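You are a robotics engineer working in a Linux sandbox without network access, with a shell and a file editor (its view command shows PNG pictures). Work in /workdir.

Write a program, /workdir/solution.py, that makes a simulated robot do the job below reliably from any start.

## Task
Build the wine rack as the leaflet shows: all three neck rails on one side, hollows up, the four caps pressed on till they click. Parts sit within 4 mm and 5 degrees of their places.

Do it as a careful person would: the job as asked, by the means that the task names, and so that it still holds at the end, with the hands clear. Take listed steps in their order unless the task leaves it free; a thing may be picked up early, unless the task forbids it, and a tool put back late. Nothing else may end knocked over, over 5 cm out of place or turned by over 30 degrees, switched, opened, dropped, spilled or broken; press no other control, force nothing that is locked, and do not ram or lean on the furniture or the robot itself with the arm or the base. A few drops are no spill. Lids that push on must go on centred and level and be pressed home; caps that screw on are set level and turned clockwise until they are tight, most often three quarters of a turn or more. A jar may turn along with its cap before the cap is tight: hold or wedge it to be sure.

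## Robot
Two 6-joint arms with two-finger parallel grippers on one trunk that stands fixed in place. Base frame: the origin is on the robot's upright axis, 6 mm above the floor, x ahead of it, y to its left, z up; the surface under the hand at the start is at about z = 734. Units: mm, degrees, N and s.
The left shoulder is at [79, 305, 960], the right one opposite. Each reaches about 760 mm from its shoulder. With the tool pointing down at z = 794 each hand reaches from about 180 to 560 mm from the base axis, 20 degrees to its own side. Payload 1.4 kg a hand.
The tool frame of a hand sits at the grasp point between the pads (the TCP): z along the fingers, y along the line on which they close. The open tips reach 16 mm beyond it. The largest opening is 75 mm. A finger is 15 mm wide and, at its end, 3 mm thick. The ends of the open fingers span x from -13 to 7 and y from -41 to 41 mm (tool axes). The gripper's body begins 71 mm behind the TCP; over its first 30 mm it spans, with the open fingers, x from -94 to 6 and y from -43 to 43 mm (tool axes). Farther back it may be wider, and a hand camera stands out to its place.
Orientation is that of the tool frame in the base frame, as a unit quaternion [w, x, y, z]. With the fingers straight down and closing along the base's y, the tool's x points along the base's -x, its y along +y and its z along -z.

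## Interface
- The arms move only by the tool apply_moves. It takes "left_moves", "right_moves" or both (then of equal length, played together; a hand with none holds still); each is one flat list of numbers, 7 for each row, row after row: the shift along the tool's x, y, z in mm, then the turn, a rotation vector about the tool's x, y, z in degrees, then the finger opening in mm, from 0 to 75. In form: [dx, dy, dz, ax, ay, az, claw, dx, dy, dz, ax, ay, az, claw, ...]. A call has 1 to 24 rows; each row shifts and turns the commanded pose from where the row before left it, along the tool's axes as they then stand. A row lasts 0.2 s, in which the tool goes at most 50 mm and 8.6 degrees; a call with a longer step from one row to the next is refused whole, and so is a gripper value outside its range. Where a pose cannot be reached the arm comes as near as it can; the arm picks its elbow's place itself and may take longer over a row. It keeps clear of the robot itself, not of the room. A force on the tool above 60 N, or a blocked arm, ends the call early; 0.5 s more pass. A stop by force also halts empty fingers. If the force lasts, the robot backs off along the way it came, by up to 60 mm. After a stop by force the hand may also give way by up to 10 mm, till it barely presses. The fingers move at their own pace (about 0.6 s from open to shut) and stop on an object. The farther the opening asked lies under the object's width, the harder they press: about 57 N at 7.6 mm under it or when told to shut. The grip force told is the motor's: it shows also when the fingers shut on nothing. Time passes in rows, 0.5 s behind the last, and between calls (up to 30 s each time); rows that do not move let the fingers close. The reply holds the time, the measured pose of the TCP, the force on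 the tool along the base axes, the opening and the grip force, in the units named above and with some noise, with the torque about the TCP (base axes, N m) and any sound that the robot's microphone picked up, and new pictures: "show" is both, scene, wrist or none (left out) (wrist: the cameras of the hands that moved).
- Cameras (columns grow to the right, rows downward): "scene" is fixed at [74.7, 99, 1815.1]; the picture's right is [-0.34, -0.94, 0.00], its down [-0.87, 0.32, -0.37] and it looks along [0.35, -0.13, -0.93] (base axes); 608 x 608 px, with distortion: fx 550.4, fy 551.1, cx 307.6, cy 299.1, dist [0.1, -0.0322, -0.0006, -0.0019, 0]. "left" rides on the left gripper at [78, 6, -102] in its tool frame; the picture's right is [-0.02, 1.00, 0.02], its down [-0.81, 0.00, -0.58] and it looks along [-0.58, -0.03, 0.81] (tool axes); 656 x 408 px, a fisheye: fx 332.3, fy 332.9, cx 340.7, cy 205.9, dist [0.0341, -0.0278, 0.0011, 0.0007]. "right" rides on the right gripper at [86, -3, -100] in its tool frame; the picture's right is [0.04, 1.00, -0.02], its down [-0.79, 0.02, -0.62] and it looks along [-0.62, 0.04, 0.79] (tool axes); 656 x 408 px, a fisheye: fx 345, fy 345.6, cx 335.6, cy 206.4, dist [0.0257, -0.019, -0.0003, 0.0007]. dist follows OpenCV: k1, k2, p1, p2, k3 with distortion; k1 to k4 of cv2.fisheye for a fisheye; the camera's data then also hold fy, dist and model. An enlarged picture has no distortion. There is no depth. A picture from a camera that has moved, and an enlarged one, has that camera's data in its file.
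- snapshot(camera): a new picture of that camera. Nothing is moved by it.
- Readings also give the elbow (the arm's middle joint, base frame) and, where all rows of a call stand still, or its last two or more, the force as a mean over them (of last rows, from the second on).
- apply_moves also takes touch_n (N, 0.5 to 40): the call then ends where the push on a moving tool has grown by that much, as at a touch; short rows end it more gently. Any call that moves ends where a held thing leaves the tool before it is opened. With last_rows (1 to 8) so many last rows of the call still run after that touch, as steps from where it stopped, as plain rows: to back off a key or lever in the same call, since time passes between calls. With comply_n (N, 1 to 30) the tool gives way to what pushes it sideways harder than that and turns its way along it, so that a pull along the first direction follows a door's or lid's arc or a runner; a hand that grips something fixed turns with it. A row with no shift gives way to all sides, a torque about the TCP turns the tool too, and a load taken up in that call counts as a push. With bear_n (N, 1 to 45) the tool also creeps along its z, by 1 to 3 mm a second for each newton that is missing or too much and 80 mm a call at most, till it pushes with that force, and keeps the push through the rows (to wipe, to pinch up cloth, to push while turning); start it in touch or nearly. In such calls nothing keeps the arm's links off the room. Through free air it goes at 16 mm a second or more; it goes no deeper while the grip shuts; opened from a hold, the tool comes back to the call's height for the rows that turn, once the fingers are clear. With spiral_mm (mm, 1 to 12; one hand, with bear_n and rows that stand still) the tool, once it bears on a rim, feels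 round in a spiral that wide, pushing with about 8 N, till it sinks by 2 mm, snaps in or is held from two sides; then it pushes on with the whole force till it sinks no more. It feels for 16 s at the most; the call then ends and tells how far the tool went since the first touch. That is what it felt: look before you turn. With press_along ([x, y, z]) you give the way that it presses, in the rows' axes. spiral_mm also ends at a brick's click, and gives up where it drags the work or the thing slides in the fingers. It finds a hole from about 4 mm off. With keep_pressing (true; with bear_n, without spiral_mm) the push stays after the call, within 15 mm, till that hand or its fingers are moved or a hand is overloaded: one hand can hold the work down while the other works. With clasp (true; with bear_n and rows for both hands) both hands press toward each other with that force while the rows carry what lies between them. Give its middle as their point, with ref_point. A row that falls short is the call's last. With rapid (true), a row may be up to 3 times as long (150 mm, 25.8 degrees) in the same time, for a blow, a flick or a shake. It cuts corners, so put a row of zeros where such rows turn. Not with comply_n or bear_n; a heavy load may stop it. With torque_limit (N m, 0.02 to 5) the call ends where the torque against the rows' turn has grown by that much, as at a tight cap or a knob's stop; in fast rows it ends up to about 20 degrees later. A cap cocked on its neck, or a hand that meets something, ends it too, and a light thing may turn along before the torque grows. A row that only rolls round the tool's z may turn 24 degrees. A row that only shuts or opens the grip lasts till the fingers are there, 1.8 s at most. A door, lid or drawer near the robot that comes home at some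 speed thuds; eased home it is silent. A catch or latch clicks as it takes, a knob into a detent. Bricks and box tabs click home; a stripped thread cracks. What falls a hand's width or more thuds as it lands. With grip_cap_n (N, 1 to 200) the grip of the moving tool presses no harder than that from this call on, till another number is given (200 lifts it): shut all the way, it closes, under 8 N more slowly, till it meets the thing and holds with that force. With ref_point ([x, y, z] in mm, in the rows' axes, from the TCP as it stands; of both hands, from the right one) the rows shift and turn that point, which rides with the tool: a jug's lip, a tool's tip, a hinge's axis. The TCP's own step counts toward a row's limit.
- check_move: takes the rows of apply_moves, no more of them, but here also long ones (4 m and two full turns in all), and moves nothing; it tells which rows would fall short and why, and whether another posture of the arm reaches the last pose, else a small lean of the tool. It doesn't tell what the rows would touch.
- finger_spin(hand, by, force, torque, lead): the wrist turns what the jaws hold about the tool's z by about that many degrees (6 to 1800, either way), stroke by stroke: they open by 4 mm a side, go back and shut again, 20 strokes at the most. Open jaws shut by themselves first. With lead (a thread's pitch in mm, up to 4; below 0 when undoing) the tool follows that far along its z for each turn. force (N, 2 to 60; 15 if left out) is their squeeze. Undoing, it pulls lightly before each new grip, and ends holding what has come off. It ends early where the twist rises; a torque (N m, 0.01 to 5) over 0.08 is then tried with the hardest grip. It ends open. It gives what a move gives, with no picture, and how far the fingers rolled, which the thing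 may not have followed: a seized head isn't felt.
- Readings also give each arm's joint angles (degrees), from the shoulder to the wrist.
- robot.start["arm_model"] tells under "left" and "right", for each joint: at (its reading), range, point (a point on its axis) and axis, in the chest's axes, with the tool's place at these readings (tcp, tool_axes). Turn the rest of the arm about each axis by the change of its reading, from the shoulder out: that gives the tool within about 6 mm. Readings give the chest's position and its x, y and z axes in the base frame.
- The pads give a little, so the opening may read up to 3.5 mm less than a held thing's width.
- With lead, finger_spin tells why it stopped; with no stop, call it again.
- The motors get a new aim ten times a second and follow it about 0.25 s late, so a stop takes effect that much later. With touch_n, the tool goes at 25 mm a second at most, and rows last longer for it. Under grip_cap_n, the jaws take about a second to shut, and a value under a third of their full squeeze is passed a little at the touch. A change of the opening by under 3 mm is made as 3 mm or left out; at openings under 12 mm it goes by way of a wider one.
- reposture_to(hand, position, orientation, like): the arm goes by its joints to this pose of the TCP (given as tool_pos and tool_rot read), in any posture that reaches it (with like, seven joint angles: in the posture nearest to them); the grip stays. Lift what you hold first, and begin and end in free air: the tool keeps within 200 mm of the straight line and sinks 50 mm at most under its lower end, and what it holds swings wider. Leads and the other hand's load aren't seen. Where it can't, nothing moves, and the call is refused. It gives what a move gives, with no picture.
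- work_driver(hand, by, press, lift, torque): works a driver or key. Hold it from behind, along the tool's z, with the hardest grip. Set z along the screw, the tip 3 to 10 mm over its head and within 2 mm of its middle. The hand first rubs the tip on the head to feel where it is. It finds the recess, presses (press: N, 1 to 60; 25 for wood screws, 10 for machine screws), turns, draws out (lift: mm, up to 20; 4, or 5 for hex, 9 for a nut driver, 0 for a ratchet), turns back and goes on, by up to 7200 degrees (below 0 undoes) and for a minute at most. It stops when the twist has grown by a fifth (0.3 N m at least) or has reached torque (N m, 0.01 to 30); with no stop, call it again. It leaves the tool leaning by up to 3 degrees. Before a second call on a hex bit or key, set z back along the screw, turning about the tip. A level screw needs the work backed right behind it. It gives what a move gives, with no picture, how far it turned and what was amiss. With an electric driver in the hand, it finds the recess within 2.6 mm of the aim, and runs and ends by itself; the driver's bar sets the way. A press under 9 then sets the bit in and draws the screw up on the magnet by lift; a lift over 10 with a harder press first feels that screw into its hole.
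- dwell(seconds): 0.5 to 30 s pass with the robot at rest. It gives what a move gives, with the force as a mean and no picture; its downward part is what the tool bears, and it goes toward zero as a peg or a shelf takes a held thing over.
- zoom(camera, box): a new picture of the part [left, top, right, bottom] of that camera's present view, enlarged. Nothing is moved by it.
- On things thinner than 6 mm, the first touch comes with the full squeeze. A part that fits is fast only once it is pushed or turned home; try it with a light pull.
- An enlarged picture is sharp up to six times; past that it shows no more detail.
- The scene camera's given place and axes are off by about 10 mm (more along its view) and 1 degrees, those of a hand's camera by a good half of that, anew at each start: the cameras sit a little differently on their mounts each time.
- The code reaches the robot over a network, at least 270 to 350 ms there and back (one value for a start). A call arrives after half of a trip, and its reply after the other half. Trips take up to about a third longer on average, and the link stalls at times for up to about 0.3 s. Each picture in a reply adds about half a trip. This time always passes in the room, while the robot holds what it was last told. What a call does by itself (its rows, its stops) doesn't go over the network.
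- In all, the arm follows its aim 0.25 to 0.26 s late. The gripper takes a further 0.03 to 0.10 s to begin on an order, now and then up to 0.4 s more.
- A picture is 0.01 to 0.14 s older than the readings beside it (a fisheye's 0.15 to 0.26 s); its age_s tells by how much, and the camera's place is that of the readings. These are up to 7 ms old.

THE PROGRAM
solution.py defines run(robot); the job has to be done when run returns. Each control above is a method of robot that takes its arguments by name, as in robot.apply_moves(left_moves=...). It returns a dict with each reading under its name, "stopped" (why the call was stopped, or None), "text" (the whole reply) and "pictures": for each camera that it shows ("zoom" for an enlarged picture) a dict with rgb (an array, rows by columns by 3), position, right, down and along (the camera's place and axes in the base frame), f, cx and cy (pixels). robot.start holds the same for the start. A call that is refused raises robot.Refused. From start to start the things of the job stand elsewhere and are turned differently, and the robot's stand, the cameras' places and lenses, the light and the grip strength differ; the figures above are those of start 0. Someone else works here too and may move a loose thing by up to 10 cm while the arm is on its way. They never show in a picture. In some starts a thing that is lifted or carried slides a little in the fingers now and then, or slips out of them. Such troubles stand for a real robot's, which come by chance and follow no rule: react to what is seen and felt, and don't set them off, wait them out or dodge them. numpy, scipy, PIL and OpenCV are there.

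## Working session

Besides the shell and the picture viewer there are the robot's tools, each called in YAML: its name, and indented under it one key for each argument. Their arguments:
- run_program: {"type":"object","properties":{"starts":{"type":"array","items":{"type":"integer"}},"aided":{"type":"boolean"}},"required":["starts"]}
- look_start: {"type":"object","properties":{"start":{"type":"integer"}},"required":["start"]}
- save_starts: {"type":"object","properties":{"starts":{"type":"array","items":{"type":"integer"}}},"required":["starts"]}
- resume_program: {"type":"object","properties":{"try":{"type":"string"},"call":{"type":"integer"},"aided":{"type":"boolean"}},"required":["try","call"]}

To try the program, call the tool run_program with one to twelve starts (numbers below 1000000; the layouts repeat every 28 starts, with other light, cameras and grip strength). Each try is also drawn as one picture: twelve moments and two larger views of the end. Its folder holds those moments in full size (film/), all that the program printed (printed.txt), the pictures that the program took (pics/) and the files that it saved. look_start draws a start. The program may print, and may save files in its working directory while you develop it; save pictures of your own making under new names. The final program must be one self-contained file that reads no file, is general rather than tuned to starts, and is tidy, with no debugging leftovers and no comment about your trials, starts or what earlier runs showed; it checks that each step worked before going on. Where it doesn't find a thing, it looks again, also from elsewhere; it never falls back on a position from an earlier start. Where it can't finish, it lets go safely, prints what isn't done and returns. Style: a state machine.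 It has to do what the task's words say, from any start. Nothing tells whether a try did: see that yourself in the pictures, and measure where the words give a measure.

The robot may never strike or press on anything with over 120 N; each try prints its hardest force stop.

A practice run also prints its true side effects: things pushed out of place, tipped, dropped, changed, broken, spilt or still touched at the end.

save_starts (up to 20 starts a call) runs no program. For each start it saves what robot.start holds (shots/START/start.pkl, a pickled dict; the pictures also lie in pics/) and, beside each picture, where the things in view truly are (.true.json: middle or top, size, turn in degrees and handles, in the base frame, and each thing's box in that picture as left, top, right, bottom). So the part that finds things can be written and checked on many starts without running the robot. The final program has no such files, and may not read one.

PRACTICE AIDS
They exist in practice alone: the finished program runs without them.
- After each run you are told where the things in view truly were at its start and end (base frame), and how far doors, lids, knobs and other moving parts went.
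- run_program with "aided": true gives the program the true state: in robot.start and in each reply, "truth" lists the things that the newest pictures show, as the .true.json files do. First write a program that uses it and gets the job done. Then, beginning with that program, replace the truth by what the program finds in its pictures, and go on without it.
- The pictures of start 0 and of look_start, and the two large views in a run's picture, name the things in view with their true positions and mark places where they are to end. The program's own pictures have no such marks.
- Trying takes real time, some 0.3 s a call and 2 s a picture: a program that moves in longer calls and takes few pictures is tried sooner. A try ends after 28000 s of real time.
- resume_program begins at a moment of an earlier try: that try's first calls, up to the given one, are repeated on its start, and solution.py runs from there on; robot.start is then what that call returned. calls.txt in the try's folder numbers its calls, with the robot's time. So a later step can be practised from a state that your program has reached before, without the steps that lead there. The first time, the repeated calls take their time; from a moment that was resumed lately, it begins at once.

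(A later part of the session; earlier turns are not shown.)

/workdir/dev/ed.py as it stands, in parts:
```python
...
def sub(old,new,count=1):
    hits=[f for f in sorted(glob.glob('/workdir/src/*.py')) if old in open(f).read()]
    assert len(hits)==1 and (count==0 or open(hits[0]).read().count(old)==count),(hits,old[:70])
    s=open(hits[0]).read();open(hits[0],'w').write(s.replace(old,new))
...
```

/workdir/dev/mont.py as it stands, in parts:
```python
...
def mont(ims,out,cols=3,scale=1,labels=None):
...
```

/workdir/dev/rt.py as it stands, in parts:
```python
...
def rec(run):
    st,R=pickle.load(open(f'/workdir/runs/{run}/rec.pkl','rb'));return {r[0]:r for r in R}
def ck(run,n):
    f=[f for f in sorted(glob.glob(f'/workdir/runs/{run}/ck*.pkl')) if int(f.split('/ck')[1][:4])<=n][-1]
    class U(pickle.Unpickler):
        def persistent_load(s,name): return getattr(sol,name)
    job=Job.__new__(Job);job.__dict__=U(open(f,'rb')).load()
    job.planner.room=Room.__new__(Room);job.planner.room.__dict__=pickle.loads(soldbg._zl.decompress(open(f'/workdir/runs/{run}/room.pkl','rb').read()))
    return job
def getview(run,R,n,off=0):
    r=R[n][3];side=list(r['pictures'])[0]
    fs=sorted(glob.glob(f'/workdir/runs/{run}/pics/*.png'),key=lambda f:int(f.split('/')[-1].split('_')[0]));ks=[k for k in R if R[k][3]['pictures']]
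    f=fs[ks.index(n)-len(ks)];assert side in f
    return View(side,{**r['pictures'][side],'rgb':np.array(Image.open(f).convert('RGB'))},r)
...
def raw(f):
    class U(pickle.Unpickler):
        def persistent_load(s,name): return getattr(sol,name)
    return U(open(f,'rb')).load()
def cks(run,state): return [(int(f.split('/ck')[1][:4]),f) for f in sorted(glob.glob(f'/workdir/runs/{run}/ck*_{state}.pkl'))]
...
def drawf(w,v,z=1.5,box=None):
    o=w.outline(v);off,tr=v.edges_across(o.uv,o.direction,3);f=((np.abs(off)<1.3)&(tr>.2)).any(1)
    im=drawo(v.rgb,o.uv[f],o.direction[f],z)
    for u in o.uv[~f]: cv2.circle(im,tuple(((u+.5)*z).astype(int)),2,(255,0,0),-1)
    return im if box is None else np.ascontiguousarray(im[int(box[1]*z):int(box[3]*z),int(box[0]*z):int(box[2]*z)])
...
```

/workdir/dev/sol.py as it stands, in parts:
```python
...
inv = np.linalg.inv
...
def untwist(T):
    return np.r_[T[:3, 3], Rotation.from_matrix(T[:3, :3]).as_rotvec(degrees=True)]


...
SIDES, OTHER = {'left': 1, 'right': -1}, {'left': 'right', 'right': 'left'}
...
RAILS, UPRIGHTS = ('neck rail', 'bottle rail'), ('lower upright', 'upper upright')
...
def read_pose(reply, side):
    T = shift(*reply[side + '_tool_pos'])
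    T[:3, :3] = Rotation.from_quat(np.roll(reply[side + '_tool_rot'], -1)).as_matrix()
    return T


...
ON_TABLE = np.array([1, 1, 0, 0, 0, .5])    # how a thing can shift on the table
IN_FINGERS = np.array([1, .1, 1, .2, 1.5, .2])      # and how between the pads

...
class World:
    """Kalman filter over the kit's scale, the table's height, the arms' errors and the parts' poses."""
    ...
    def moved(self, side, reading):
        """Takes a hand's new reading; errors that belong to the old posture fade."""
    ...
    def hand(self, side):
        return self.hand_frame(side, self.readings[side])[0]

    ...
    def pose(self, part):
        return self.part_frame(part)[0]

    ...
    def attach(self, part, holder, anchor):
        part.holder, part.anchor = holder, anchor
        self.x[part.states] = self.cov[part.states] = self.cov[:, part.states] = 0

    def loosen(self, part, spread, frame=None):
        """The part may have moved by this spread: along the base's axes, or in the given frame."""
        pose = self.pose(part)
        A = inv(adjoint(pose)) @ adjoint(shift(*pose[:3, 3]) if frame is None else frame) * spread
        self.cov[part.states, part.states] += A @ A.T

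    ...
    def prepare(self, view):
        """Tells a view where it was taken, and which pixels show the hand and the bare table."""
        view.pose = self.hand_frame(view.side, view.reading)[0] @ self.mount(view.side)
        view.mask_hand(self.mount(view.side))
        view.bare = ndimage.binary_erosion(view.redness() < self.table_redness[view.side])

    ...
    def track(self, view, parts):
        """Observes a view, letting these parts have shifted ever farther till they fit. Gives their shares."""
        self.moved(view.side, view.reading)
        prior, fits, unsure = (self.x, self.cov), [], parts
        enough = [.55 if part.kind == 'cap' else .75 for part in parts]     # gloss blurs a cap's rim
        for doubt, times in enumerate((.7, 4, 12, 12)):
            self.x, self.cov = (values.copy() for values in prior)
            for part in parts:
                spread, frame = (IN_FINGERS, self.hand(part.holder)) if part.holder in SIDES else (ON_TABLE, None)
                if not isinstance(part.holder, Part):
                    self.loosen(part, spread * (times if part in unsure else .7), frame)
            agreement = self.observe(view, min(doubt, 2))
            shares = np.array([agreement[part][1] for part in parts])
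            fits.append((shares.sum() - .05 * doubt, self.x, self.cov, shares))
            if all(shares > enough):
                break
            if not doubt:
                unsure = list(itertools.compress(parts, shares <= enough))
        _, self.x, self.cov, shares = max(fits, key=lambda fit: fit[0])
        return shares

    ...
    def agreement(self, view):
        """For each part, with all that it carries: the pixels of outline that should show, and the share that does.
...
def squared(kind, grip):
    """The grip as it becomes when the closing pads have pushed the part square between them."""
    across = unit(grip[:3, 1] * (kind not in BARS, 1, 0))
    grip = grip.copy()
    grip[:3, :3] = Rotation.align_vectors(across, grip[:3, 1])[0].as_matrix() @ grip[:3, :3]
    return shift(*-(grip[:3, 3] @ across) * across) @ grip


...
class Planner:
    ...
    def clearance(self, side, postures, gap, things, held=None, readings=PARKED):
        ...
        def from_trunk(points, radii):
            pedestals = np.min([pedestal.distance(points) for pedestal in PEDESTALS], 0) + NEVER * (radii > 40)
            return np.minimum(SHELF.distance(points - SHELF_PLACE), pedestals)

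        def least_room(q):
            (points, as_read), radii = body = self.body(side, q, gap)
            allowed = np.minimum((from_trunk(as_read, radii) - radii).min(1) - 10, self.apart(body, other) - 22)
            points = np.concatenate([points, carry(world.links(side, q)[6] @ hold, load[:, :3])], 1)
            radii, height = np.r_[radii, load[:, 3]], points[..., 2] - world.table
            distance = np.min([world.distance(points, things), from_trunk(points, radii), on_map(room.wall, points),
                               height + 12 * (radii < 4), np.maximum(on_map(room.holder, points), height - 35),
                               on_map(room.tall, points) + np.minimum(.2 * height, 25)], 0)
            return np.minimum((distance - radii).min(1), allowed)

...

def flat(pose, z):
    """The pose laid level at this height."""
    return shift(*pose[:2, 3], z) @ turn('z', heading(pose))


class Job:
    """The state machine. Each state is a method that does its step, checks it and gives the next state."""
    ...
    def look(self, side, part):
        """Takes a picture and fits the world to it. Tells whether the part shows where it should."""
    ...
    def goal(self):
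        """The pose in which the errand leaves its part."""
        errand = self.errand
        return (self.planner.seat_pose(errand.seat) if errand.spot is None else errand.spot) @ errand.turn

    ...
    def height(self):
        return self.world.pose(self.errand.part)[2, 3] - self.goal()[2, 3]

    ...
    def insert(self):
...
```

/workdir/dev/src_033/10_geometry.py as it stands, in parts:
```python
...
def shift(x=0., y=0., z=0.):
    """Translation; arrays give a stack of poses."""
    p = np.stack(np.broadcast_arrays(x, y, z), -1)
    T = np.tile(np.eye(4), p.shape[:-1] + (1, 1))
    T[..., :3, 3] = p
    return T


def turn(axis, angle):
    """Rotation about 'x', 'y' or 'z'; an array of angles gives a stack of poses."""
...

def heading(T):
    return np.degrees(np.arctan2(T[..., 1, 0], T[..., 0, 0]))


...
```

```bash
cd /workdir/dev; cat t56.py; python t56.py 033 | cut -c1-150 | head -30; cat > t61.py <<'EOF'
from rt import *
ims=[];lab=[]
for run,n,c in [('033_start201',384,387),('033_start201',387,387),('033_start201',390,394),('033_start201',400,400)]:
    R=rec(run);j=ck(run,c);w=j.world;v=getview(run,R,n);w.readings[v.side]=v.reading;w.prepare(v)
    ims.append(drawf(w,v,700/v.size[0]));lab.append(f'{run[-3:]} {n}')
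mont(ims,'/workdir/v/a.png',2,1,lab)
EOF
python t61.py
```

```text
import re,glob,sys,numpy as np
for d in sorted(sum((glob.glob(f'/workdir/runs/{p}*') for p in sys.argv[1:]),[])):
    L=open(d+'/printed.txt').read().split('\n');out=[];st='';info=''
    for i,l in enumerate(L):
        m=re.match(r'([A-Z_]+) #(\d+)',l)
        if m:
            st,n=m.groups()
            if st=='REACH': info=re.search(r'tilt -?\d+ lean -?\d+',l).group(0)
        if l.startswith('    see') and not L[i+1].startswith('    see') and st in('CARRY','INSERT','GRASP'):
            m=re.search(r'\] ([a-z ]+)\((\d+),([0-9.]+)\)\[([^]]*)\]',l)
            if m:
                v=np.array(m.group(4).split(),float)
                if (np.linalg.norm(v[:3])>3.5 or np.linalg.norm(v[3:])>4) and abs(int(info.split()[-1]))<1: out.append(f'{st[:2]}#{n} {m.group(1)[:7]} {m.group(3)} {v}')
    if out: print(d[-3:],*out,sep='\n   ')
201
   CA#356 neck ra 0.67 [ 1.6  1.2 -6.8  2.7 -0.1  0. ]
   CA#384 bottle  0.83 [-3.6  1.  -0.   0.9  1.6 -0.3]
   IN#387 bottle  0.78 [-3.1  1.3  2.2  1.9  1.6 -0.2]
   CA#398 bottle  0.86 [-3.7  0.9  1.9  0.2  2.2 -0.5]
   IN#400 bottle  0.89 [-6.3  0.1  2.7 -1.   9.8 -1.7]
   CA#447 bottle  0.88 [-0.5  0.  -4.4 -0.1 -0.  -0. ]
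213
   CA#157 neck ra 0.89 [ 0.3  0.3 -7.4  0.5 -0.5  0. ]
   GR#324 bottle  0.79 [ 0.9  0.1 -4.8 -0.8 -1.2  0.1]
```

View /workdir/v/a.png

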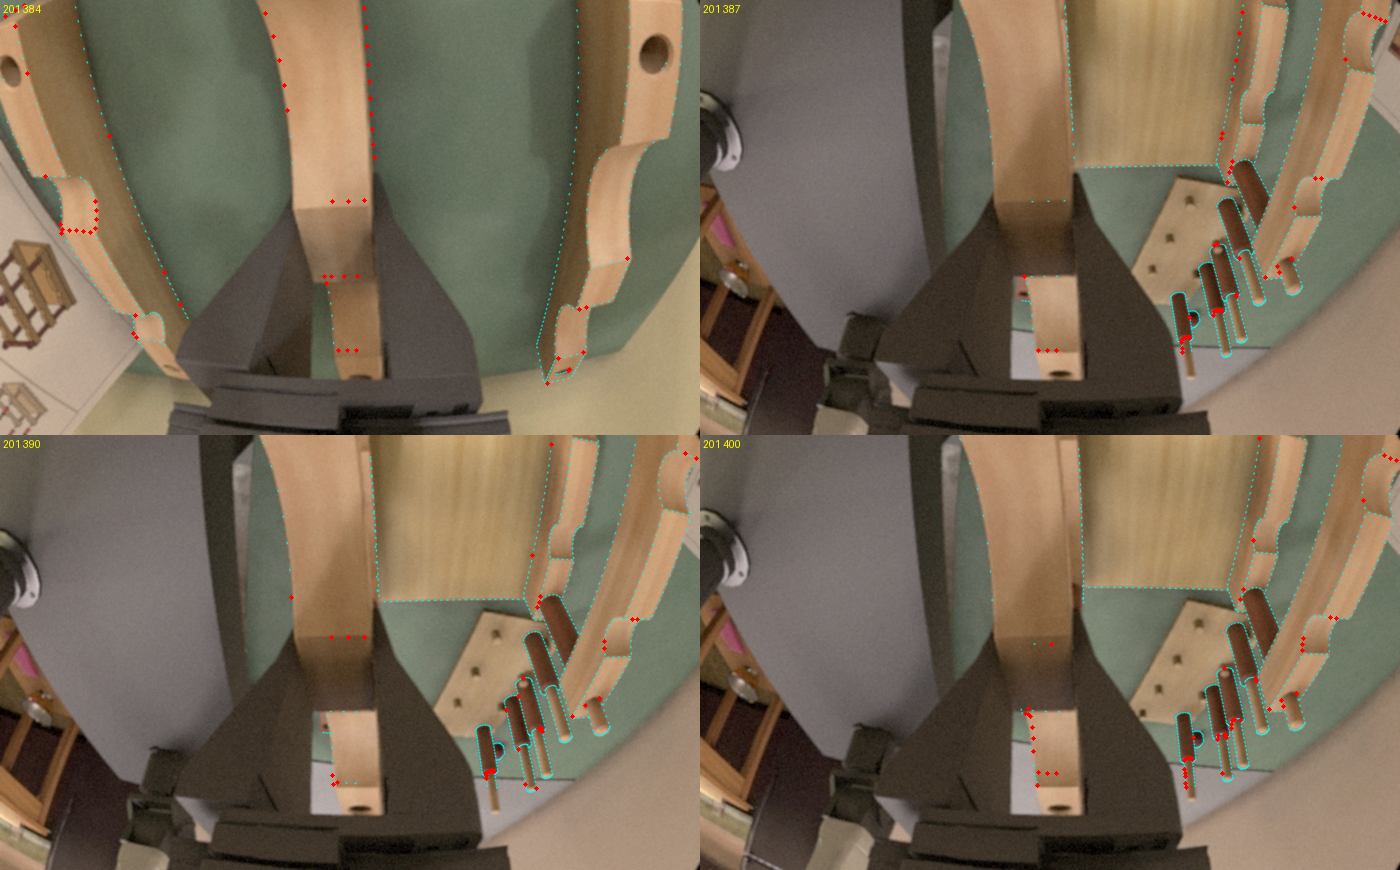

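```bash
cd /workdir/dev; sed -i "s/out.append(f'{st\[:2\]}#{n} /out.append(f'{st[:2]}#{n} {info[:8]} /" t56.py; python t56.py 024 025 028 030 031 032 033 | cut -c1-110 | head -70; grep -l "left the tool" ../runs/*/printed.txt
```

```text
114
   CA#569 tilt 25  neck ra 0.35 [ 7.1 -0.3 -1.8  0.1 -0.  -0.3]
   CA#581 tilt 25  neck ra 0.40 [ 6.6 -0.7 -1.7  0.1 -0.2 -0.5]
   CA#586 tilt 25  neck ra 0.38 [12.  -0.9 -3.7 -0.2 -0.8 -0.6]
   CA#606 tilt 25  neck ra 0.32 [ 4.7 -1.2 -1.6 -0.5 -0.6 -0.7]
   CA#616 tilt 25  neck ra 0.41 [16.3 -0.8 -4.4 -0.7 -0.8 -0.4]
   CA#621 tilt 25  neck ra 0.44 [ 3.8 -0.4 -1.  -0.4 -0.1 -0.1]
   CA#626 tilt 25  neck ra 0.39 [ 8.  -0.2 -1.7  0.1 -0.4 -0.2]
   CA#631 tilt 25  neck ra 0.47 [13.9  0.3 -3.4 -0.  -0.3  0. ]
122
   GR#42 tilt 40  neck ra 0.93 [ 1.2 -0.3 -7.2 -0.3  3.6  0. ]
125
   GR#111 tilt 10  neck ra 0.94 [ 2.3  0.  -9.4  0.  -0.2 -0.2]
   CA#354 tilt 5 l bottle  0.97 [ 0.1 -0.2 -5.  -0.1 -0.  -0.2]
144
   GR#103 tilt 30  cap 0.95 [ 2.7 -2.1  2.4 -0.  -0.1  0. ]
   GR#127 tilt 40  cap 0.81 [ 5.5 -2.   4.4  1.7  5.  -0. ]
152
   IN#581 tilt 35  side ti 0.79 [ 5.3  0.1  0.3  0.  -0.2  0.1]
   CA#638 tilt 20  cap 0.95 [ 0.2  0.2  0.7 -3.1 -4.   0. ]
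154
   CA#159 tilt -15 bottle  0.96 [ 0.8 -0.5 -3.8 -0.6 -2.3  0.6]
   CA#187 tilt -15 bottle  0.85 [ 2.6 -0.1  2.3 -0.2 -5.1  0.1]
   CA#403 tilt 5 l bottle  0.97 [-1.5  0.  -8.5 -0.3  0.1 -0.2]
163
   GR#41 tilt 10  cap 0.82 [ 1.3  2.3 -0.3  4.1 -2.3  0. ]
   CA#601 tilt 30  bottle  0.98 [-1.   0.2 -3.6 -0.2  3.5  0.3]
166
   CA#322 tilt 5 l neck ra 0.90 [-0.   0.  -4.6  0.  -0.1 -0.1]
185
   GR#629 tilt -35 cap 0.10 [ 1.   5.6 -1.2  1.2 -0.2 -0. ]
   GR#655 tilt -35 cap 0.10 [-0.4 -0.2 -9.5 22.3 -3.9  0.1]
186
   IN#688 tilt 20  cap 0.86 [-1.1  1.8  1.8 -3.9 -2.2 -0. ]
190
   IN#773 tilt 25  cap 0.83 [ 1.4  0.1 -0.1  0.1 -5.4  0. ]
192
   CA#327 tilt 15  neck ra 0.57 [ 1.5  0.6 -6.  -0.1 -4.9 -0.6]
196
   GR#668 tilt -25 cap 0.86 [ 0.9  3.  -3.9  6.2 -1.6  0. ]
197
   IN#669 tilt 30  cap 0.90 [ 2.3  0.3 -0.2  0.2 -7.2  0.1]
203
   GR#819 tilt 20  cap 0.76 [ 2.3  4.2 -2.5  3.  -1.6  0. ]
204
   CA#76 tilt 0 l neck ra 0.99 [  2.6  -0.  -15.1  -0.1  -0.1  -0.1]
205
   CA#125 tilt 5 l neck ra 0.99 [ 0.4 -0.  -3.8 -0.  -0.3  0. ]
201
   CA#356 tilt 15  neck ra 0.67 [ 1.6  1.2 -6.8  2.7 -0.1  0. ]
   CA#384 tilt 5 l bottle  0.83 [-3.6  1.  -0.   0.9  1.6 -0.3]
   IN#387 tilt 5 l bottle  0.78 [-3.1  1.3  2.2  1.9  1.6 -0.2]
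   CA#398 tilt 5 l bottle  0.86 [-3.7  0.9  1.9  0.2  2.2 -0.5]
   IN#400 tilt 5 l bottle  0.89 [-6.3  0.1  2.7 -1.   9.8 -1.7]
   CA#447 tilt 5 l bottle  0.88 [-0.5  0.  -4.4 -0.1 -0.  -0. ]
213
   CA#157 tilt -5  neck ra 0.89 [ 0.3  0.3 -7.4  0.5 -0.5  0. ]
   GR#324 tilt 5 l bottle  0.79 [ 0.9  0.1 -4.8 -0.8 -1.2  0.1]
../runs/007_start1/printed.txt
../runs/011_start1/printed.txt
../runs/012_start6/printed.txt
../runs/017_start9/printed.txt
../runs/024_start115/printed.txt
../runs/025_start144/printed.txt
../runs/028_start184/printed.txt
../runs/033_start201/printed.txt
```

```bash
cd /workdir/dev; cat > t63.py <<'EOF'
# replay of the in-hand looks of errands; prints error vs seat at the last look. usage: t63.py VARIANT run:call ... | run
from rt import *
import sys,re
var=sys.argv[1]
exec(open('var63.py').read())
def replay(run,R,n0,f,verbose):
    j=Job.__new__(Job);j.__dict__=raw(f);w=j.world;e=j.errand;side,part=e.side,e.part
    if e.spot is not None or (part.kind not in RAILS and not verbose and 'all' not in var): return
    n=n0+1;held=False;out=[]
    while n in R:
        _,_,kw,r=R[n]
        for s in SIDES: w.moved(s,read_pose(r,s))
        m=kw.get(side+'_moves')
        if m:
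            if m[6]==0 and not held:
                held=True;down=w.hand(side)
                w.attach(part,side,inv(squared(part.kind,inv(w.pose(part))@down)));w.loosen(part,np.array([1,.3,1,.5,1,.5]),down)
            elif m[6]>0 and held: break
            if r['pictures']:
                v=getview(run,R,n);w.prepare(v);j.view=lambda s:v
                rk=w.agreement(v)[j.base][0]>150;sh=w.track(v,[part,j.base] if rk else [part])
                err=untwist(inv(j.goal())@w.pose(part));out.append(sh[0])
                if verbose: print('  ',n,sh.round(2),w.x[part.states].round(1),err[:3].round(1) if abs(err[2])<8 else '')
        n+=1
    return err,out
for a in sys.argv[2:]:
    run,_,c=a.partition(':');R=rec(run)
    if c:
        n0,f=[x for x in cks(run,'grasp') if x[0]<=int(c)][-1];print(a);replay(run,R,n0,f,True)
    else:
        E=[replay(run,R,n0,f,False) for n0,f in cks(run,'grasp')];E=[e for e in E if e and abs(e[0][2])<8]
        print(a,'x',np.round([e[0][0] for e in E],1),'minshare',np.round([min(e[1]) for e in E],2))
EOF
cat > var63.py <<'EOF'
import inspect,textwrap
src=textwrap.dedent(inspect.getsource(World.track))
if var!='0':
    src=src.replace("self.hand(part.holder))","flat(self.hand(part.holder),self.hand(part.holder)[2,3]))")
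    sol.IN_FINGERS=np.array({'1':[.5,.05,2,.1,.8,.1],'2':[.35,.03,1.5,.06,.7,.06]}[var[0]])
    exec(src,sol.__dict__);World.track=sol.track
EOF
C="033_start201:384 033_start201:356 033_start213:157 033_start213:324 032_start204:76 028_start192:327"
(python t63.py 0 $C > /tmp/v0.txt 2>&1 &); python t63.py 1 $C > /tmp/v1.txt 2>&1; sleep 5; paste <(cut -c1-85 /tmp/v0.txt | awk '{printf "%-86s\n",$0}') <(cut -c7-85 /tmp/v1.txt)
```

```text
033_start201:384                                                                      	art201:384
   384 [0.81] [ 1.3 -0.2  0.2 -0.4  0.  -0.1]                                         	 [0.81] [ 1.2 -0.2  0.3 -0.4  0.  -0.1] 
   387 [0.83 0.93] [-2.2  0.8  0.1  0.5  1.6 -0.4]                                    	 [0.83 0.93] [-1.6  0.6 -0.3  0.5  1.8 -0.5] 
   390 [0.96 0.94] [ 0.6  0.1 -1.7 -0.2 -0.   0.1]                                    	 [0.96 0.94] [ 0.4  0.1 -1.6 -0.1  0.   0.1] 
   398 [0.97 0.94] [ 0.6  0.  -1.7 -0.4  0.1  0.1]                                    	 [0.97 0.93] [ 0.6  0.  -1.7 -0.2  0.   0.1] 
   400 [0.97 0.92] [ 0.6 -0.  -1.7 -0.4  0.2  0.1]                                    	 [0.97 0.92] [ 0.6  0.  -1.7 -0.3  0.1  0.1] 
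   408 [0.88 0.95] [-2.4  0.  -1.5 -0.1  9.  -0.1]                                    	 [0.9  0.95] [-2.2  0.  -1.6 -0.   8.7  0. ] 
   413 [0.78 0.92] [-7.1 -0.2 -1.1  0.  20.9 -0.6]                                    	 [0.97 0.92] [-5.5  0.   0.2 -0.  19.4 -0.1] 
   415 [0.74 0.92] [-5.6  0.   0.2 -0.1 19.5 -0.2]                                    	 [0.74 0.93] [-5.6  0.   0.2 -0.1 19.5 -0.2] 
   418 [0.95 0.93] [-5.6  0.   0.2 -0.  19.5 -0.2]                                    	 [0.88 0.92] [-5.7  0.   0.2 -0.1 19.5 -0.2] 
   426 [0.97 0.94] [-6.1 -0.   0.6 -0.2 20.6 -0.1]                                    	 [0.97 0.94] [-6.1 -0.   0.6 -0.2 20.6 -0.1] 
   430 [0.93] [-5.9 -0.1  0.6 -0.2 20.6 -0.1]                                         	 [0.93] [-6.  -0.1  0.6 -0.2 20.6 -0.1] 
033_start201:356                                                                      	art201:356
   356 [0.95] [ 0.4 -0.1  0.1 -0.3 -0.2  0. ]                                         	 [0.95] [ 0.4 -0.1  0.1 -0.3 -0.2  0. ] 
   360 [0.62 0.93] [ 0.6  0.9 -5.6  1.3  0.3 -0.2]                                    	 [0.65 0.92] [ 1.5 -0.2 -6.4 -0.4 -0.   0. ] 
   363 [0.66 0.97] [ 0.4  1.  -5.8  1.5  0.1 -0.1]                                    	 [0.6  0.95] [ 1.2 -0.2 -6.6 -0.3 -0.2  0. ] 
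   370 [0.75 0.89] [ 0.5  1.1 -6.1  1.7  0.  -0.1] [-2.1  0.9  0.9]                   	 [0.8 0.9] [ 1.5 -0.3 -7.1 -0.3 -0.2  0. ] [-1.1 -0.5 -0.1]
033_start213:157                                                                      	art213:157
   157 [0.85] [ 1.2 -0.1 -0.1 -0.1 -0.2  0. ] [-282.8   60.6   -7.5]                  	 [0.85] [ 1.1 -0.1 -0.1 -0.1 -0.1  0. ] [-282.7   60.5   -7.5]
   160 [0.89 0.96] [ 1.5  0.3 -7.5  0.4 -0.7  0.1]                                    	 [0.96 0.96] [ 1.9  0.  -8.   0.1 -1.   0.2] 
   163 [0.93 0.92] [ 1.8  0.1 -7.8  0.2 -0.9  0.1]                                    	 [0.96 0.92] [ 2.1  0.1 -8.1  0.2 -1.1  0.2] 
   171 [0.98 0.89] [ 1.8  0.  -7.7  0.1 -0.9  0.1] [ 0.2 -0.3  0.1]                   	 [0.98 0.89] [ 1.9  0.  -7.9  0.1 -1.1  0.1] [ 0.3 -0.3 -0.1]
033_start213:324                                                                      	art213:324
   331 [0.79] [ 0.9  0.1 -4.8 -0.8 -1.2  0.1]                                         	 [0.78] [ 1.5  0.2 -5.7 -0.  -1.6  0.1] 
   335 [0.91 0.96] [ 0.2  0.  -6.9 -0.6  0.1 -0. ]                                    	 [0.95 0.95] [ 0.6  0.1 -7.4 -0.2 -0.2 -0. ] 
   338 [0.98 0.97] [ 0.8 -0.1 -7.5 -0.4 -0.4  0.1]                                    	 [0.91 0.97] [ 0.7 -0.2 -7.5 -0.7 -0.3  0. ] 
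   347 [0.97 0.94] [ 0.9 -0.1 -7.6 -0.5 -0.6  0.2] [ 1.4 -0.1 -0.2]                   	 [0.98 0.94] [ 0.8 -0.2 -7.6 -0.6 -0.4  0.1] [ 1.3 -0.3 -0. ]
032_start204:76                                                                       	art204:76
028_start192:327                                                                      	art192:327
   327 [0.99] [-0.  -0.   0.2 -0.1  0.1 -0. ]                                         	 [0.99] [-0.  -0.   0.2 -0.1  0.1 -0. ] 
   331 [0.74 0.96] [-0.3 -0.  -0.  -0.1  0.2  0. ]                                    	 [0.74 0.96] [-0.2 -0.  -0.1 -0.1  0.1  0. ] 
   335 [0.7  0.97] [-1.3 -0.  -0.  -0.2 -0.  -0. ]                                    	 [0.66 0.97] [-1.5 -0.  -0.1 -0.3  0.  -0.1] 
   343 [0.8  0.98] [-0.7 -0.1 -0.3 -0.2 -0.  -0. ] [ 1.4 -1.6  0.1]                   	 [0.79 0.97] [-1.3 -0.1 -0.4 -0.4 -0.2 -0.1] [ 0.6 -1.7  0.1]
```

```bash
cd /workdir/dev; cat > var63.py <<'EOF'
import inspect,textwrap
src=textwrap.dedent(inspect.getsource(World.track))
if var[0]!='0':
    src=src.replace("self.hand(part.holder))","flat(self.hand(part.holder),self.hand(part.holder)[2,3]))").replace(".05 * doubt",".1 * doubt ** .5")
    sol.IN_FINGERS=np.array({'1':[.5,.05,2,.1,.8,.1],'2':[.5,.02,2,.05,.8,.05]}[var[0]])
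    exec(src,sol.__dict__);World.track=sol.track
EOF
C="033_start201:384 033_start201:356 033_start201:447 033_start213:157 033_start213:324 032_start203:285"
RR="033_start200 033_start206 033_start207 033_start208 033_start209 033_start211 033_start212 032_start203 028_start192"
(python t63.py 0 $RR > /tmp/v0.txt 2>&1 &);  python t63.py 2 $RR > /tmp/v1.txt 2>&1; python t63.py 2 $C | cut -c1-90; cat /tmp/v0.txt /tmp/v1.txt
```

```text
033_start201:384
   384 [0.81] [ 1.2 -0.2  0.3 -0.4  0.  -0.1] 
   387 [0.75 0.93] [ 1.1 -0.2 -2.  -0.4  0.  -0.1] 
   390 [0.96 0.95] [ 1.  -0.1 -2.1 -0.3 -0.  -0. ] 
   398 [0.96 0.94] [ 1.1 -0.1 -2.  -0.3  0.  -0. ] 
   400 [0.97 0.93] [ 0.9 -0.1 -2.  -0.3  0.2  0. ] 
   408 [0.87 0.95] [-1.8  0.  -1.9 -0.   8.4  0.2] 
   413 [0.69 0.92] [-8.3  0.1 -0.5  0.2 19.7  0.3] 
   415 [0.75 0.93] [-5.4  0.1  0.   0.2 19.4 -0.1] 
   418 [0.95 0.93] [-5.5  0.1  0.   0.2 19.5 -0.1] 
   426 [0.97 0.94] [-5.9  0.   0.5  0.1 20.5 -0.1] 
   430 [0.93] [-5.9 -0.   0.5  0.  20.5 -0.1] 
033_start201:356
   356 [0.95] [ 0.4 -0.1  0.1 -0.3 -0.2  0. ] 
   360 [0.64 0.92] [ 1.4 -0.2 -6.3 -0.3 -0.   0. ] 
   363 [0.6  0.95] [ 1.1 -0.2 -6.6 -0.3 -0.1  0. ] 
   370 [0.8 0.9] [ 1.4 -0.2 -7.  -0.3 -0.2  0. ] [-1.2 -0.5  0. ]
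033_start201:447
   447 [0.81] [ 0.4 -0.2 -0.4 -0.3 -0.1  0.1] 
   450 [0.88 0.95] [ 0.1 -0.2 -4.9 -0.3 -0.2  0. ] 
   452 [0.81 0.93] [ 0.1 -0.2 -4.9 -0.3 -0.2  0. ] 
   460 [0.85 0.92] [-0.1 -0.2 -4.9 -0.3  0.2  0.1] [-1.5 -0.1  0.3]
033_start213:157
   157 [0.85] [ 1.1 -0.1 -0.1 -0.1 -0.1  0. ] [-282.7   60.5   -7.5]
   160 [0.93 0.96] [ 1.9  0.  -7.9  0.  -1.   0.1] 
   163 [0.93 0.92] [ 2.   0.  -8.   0.1 -1.1  0.1] 
   171 [0.98 0.89] [ 1.9  0.  -7.9  0.1 -1.   0.1] [ 0.3 -0.3 -0.1]
033_start213:324
   331 [0.8] [ 1.5  0.2 -5.5 -0.  -1.7  0.1] 
   335 [0.95 0.95] [ 0.7  0.1 -7.4 -0.2 -0.3 -0. ] 
   338 [0.91 0.97] [ 0.7 -0.1 -7.5 -0.7 -0.2  0. ] 
   347 [0.98 0.94] [ 0.7 -0.1 -7.5 -0.6 -0.3  0.1] [ 1.2 -0.3  0.1]
032_start203:285
   283 [0.97 0.93] [ 0.9  0.   1.5  0.1 -1.9 -0.2] [-97.3  95.1  -7.4]
   285 [0.62 0.86] [ 1.5  0.1  0.2  0.1 -1.8 -0.3] 
   292 [0.45 0.89] [ 2.   0.2  0.1  0.1 -2.1 -0.3] 
   296 [0.45 0.89] [ 2.2  0.2 -0.   0.2 -2.3 -0.4] 
   299 [0.62 0.95] [ 1.7  0.2 -0.3  0.2 -1.7 -0.3] 
033_start200 x [ 1.   0.8  1.8 -1.2  0.1 -0.7] minshare [0.99 0.83 0.9  0.84 0.89 0.93]
033_start206 x [-0.1  0.2  0.9 -0.6 -0.4  0.2] minshare [0.94 0.81 0.82 0.8  0.89 0.72]
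033_start207 x [-0.8  1.1 -0.2  1.4  0.4  0.4] minshare [0.9  0.79 0.85 0.9  0.96 0.85]
033_start208 x [ 0.7 -0.3 -0.9 -0.8  0.8 -0.1] minshare [0.89 0.94 0.94 0.74 0.86 0.96]
033_start209 x [ 0.8 -0.8  0.3  0.6  3.9  0.5] minshare [0.93 0.93 0.95 0.97 0.74 0.91]
033_start211 x [-0.   1.2  1.1  2.  -0.3 -0.5] minshare [0.9  0.88 0.75 0.91 0.94 0.97]
033_start212 x [ 0.1  0.6 -0.   1.  -0.1  0.2] minshare [0.78 0.95 0.87 0.95 0.77 0.9 ]
032_start203 x [ 0.2  0.7  0.1  0.5 -0.5  0.2] minshare [0.77 0.93 0.89 0.88 0.94 0.81]
028_start192 x [0.4 0.5 1.4 1.4] minshare [0.81 0.77 0.7  0.65]
033_start200 x [ 1.5  0.6  1.8 -0.9 -0.5 -0.8] minshare [0.92 0.83 0.9  0.84 0.92 0.92]
033_start206 x [-0.1  0.2  0.5 -0.5 -0.4  0.2] minshare [0.94 0.81 0.86 0.8  0.89 0.72]
033_start207 x [-1.1  0.9 -0.   1.3  0.5  0.4] minshare [0.9  0.8  0.85 0.93 0.96 0.85]
033_start208 x [ 0.6 -0.3 -0.5 -0.7  0.6 -0.1] minshare [0.89 0.94 0.99 0.74 0.86 0.96]
033_start209 x [ 0.7 -0.4  0.2  0.2  1.1  0.6] minshare [0.9  0.93 0.93 0.97 0.95 0.9 ]
033_start211 x [-0.1  1.2  0.3  1.9 -0.3 -0.5] minshare [0.9  0.88 0.65 0.91 0.94 0.97]
033_start212 x [ 0.1  0.9 -0.1  1.3 -0.5  0.2] minshare [0.78 0.95 0.8  0.87 0.76 0.9 ]
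032_start203 x [0.2 0.2 0.1 0.5 0.1 0.2] minshare [0.77 0.93 0.89 0.88 0.94 0.81]
028_start192 x [0.4 0.5 1.7 0. ] minshare [0.81 0.77 0.55 0.65]
```

```bash
cd /workdir; sed -n 1,60p src/10_geometry.py; python - <<'EOF'
import sys; sys.path.insert(0,'dev')
from ed import *
# in-hand tracking
sub("IN_FINGERS = np.array([1, .1, 1, .2, 1.5, .2])      # and how between the pads","IN_FINGERS = np.array([.5, .02, 2, .05, .8, .05])   # and how between the pads, mostly downward")
sub("spread, frame = (IN_FINGERS, self.hand(part.holder)) if part.holder in SIDES else (ON_TABLE, None)",
    "spread, frame = (IN_FINGERS, flat(self.hand(part.holder))) if part.holder in SIDES else (ON_TABLE, None)")
sub("shares.sum() - .05 * doubt","shares.sum() - .1 * doubt ** .5")
sub('''def flat(pose, z):
    """The pose laid level at this height."""
    return shift(*pose[:2, 3], z) @ turn('z', heading(pose))


''','')
sub('''def heading(T):
    return np.degrees(np.arctan2(T[..., 1, 0], T[..., 0, 0]))
''','''def flat(T, z=None):
    """The pose laid level, at its own height or at this one."""
    return shift(*T[:2, 3], T[2, 3] if z is None else z) @ turn('z', np.degrees(np.arctan2(T[1, 0], T[0, 0])))
''')
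# shelf margin
sub("(from_trunk(as_read, radii) - radii).min(1) - 10,","(from_trunk(as_read, radii) - radii).min(1) - 13,")
EOF
grep -n "heading" src/*.py
```

```text
# ---------------------------------------------------------------- rigid motions

X, Y, Z = np.eye(3)
RAD = np.pi / 180
inv = np.linalg.inv


def norm(v):
    return np.linalg.norm(v, axis=-1)


def unit(v):
    return v / (norm(v)[..., None] + 1e-12)


def wrap(angle):
    return (angle + 180) % 360 - 180


def shift(x=0., y=0., z=0.):
    """Translation; arrays give a stack of poses."""
    p = np.stack(np.broadcast_arrays(x, y, z), -1)
    T = np.tile(np.eye(4), p.shape[:-1] + (1, 1))
    T[..., :3, 3] = p
    return T


def turn(axis, angle):
    """Rotation about 'x', 'y' or 'z'; an array of angles gives a stack of poses."""
    i, j = {'x': (1, 2), 'y': (2, 0), 'z': (0, 1)}[axis]
    c, s = np.cos(np.radians(angle)), np.sin(np.radians(angle))
    T = np.tile(np.eye(4), np.shape(angle) + (1, 1))
    T[..., i, i], T[..., i, j], T[..., j, i], T[..., j, j] = c, -s, s, c
    return T


def twist(v):
    """Pose from a shift and a rotation vector."""
    T = shift(*v[:3])
    T[:3, :3] = Rotation.from_rotvec(v[3:], degrees=True).as_matrix()
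    return T


def untwist(T):
    return np.r_[T[:3, 3], Rotation.from_matrix(T[:3, :3]).as_rotvec(degrees=True)]


def carry(T, points):
    """The points moved by a pose, or by each of a stack of poses."""
    origin = T[:3, 3] if T.ndim == 2 else T[..., None, :3, 3]
    return np.asarray(points, float) @ np.swapaxes(T[..., :3, :3], -1, -2) + origin


def between(a, b, step):
    """Poses on the straight way from a (left out) to b, at most step mm or step / 5 degrees apart."""
    motion = untwist(inv(a) @ b)
    n = int(max(norm(motion[:3]), 5 * norm(motion[3:])) / step) + 1
    return [a @ twist(motion * (i + 1) / n) for i in range(n)]
```

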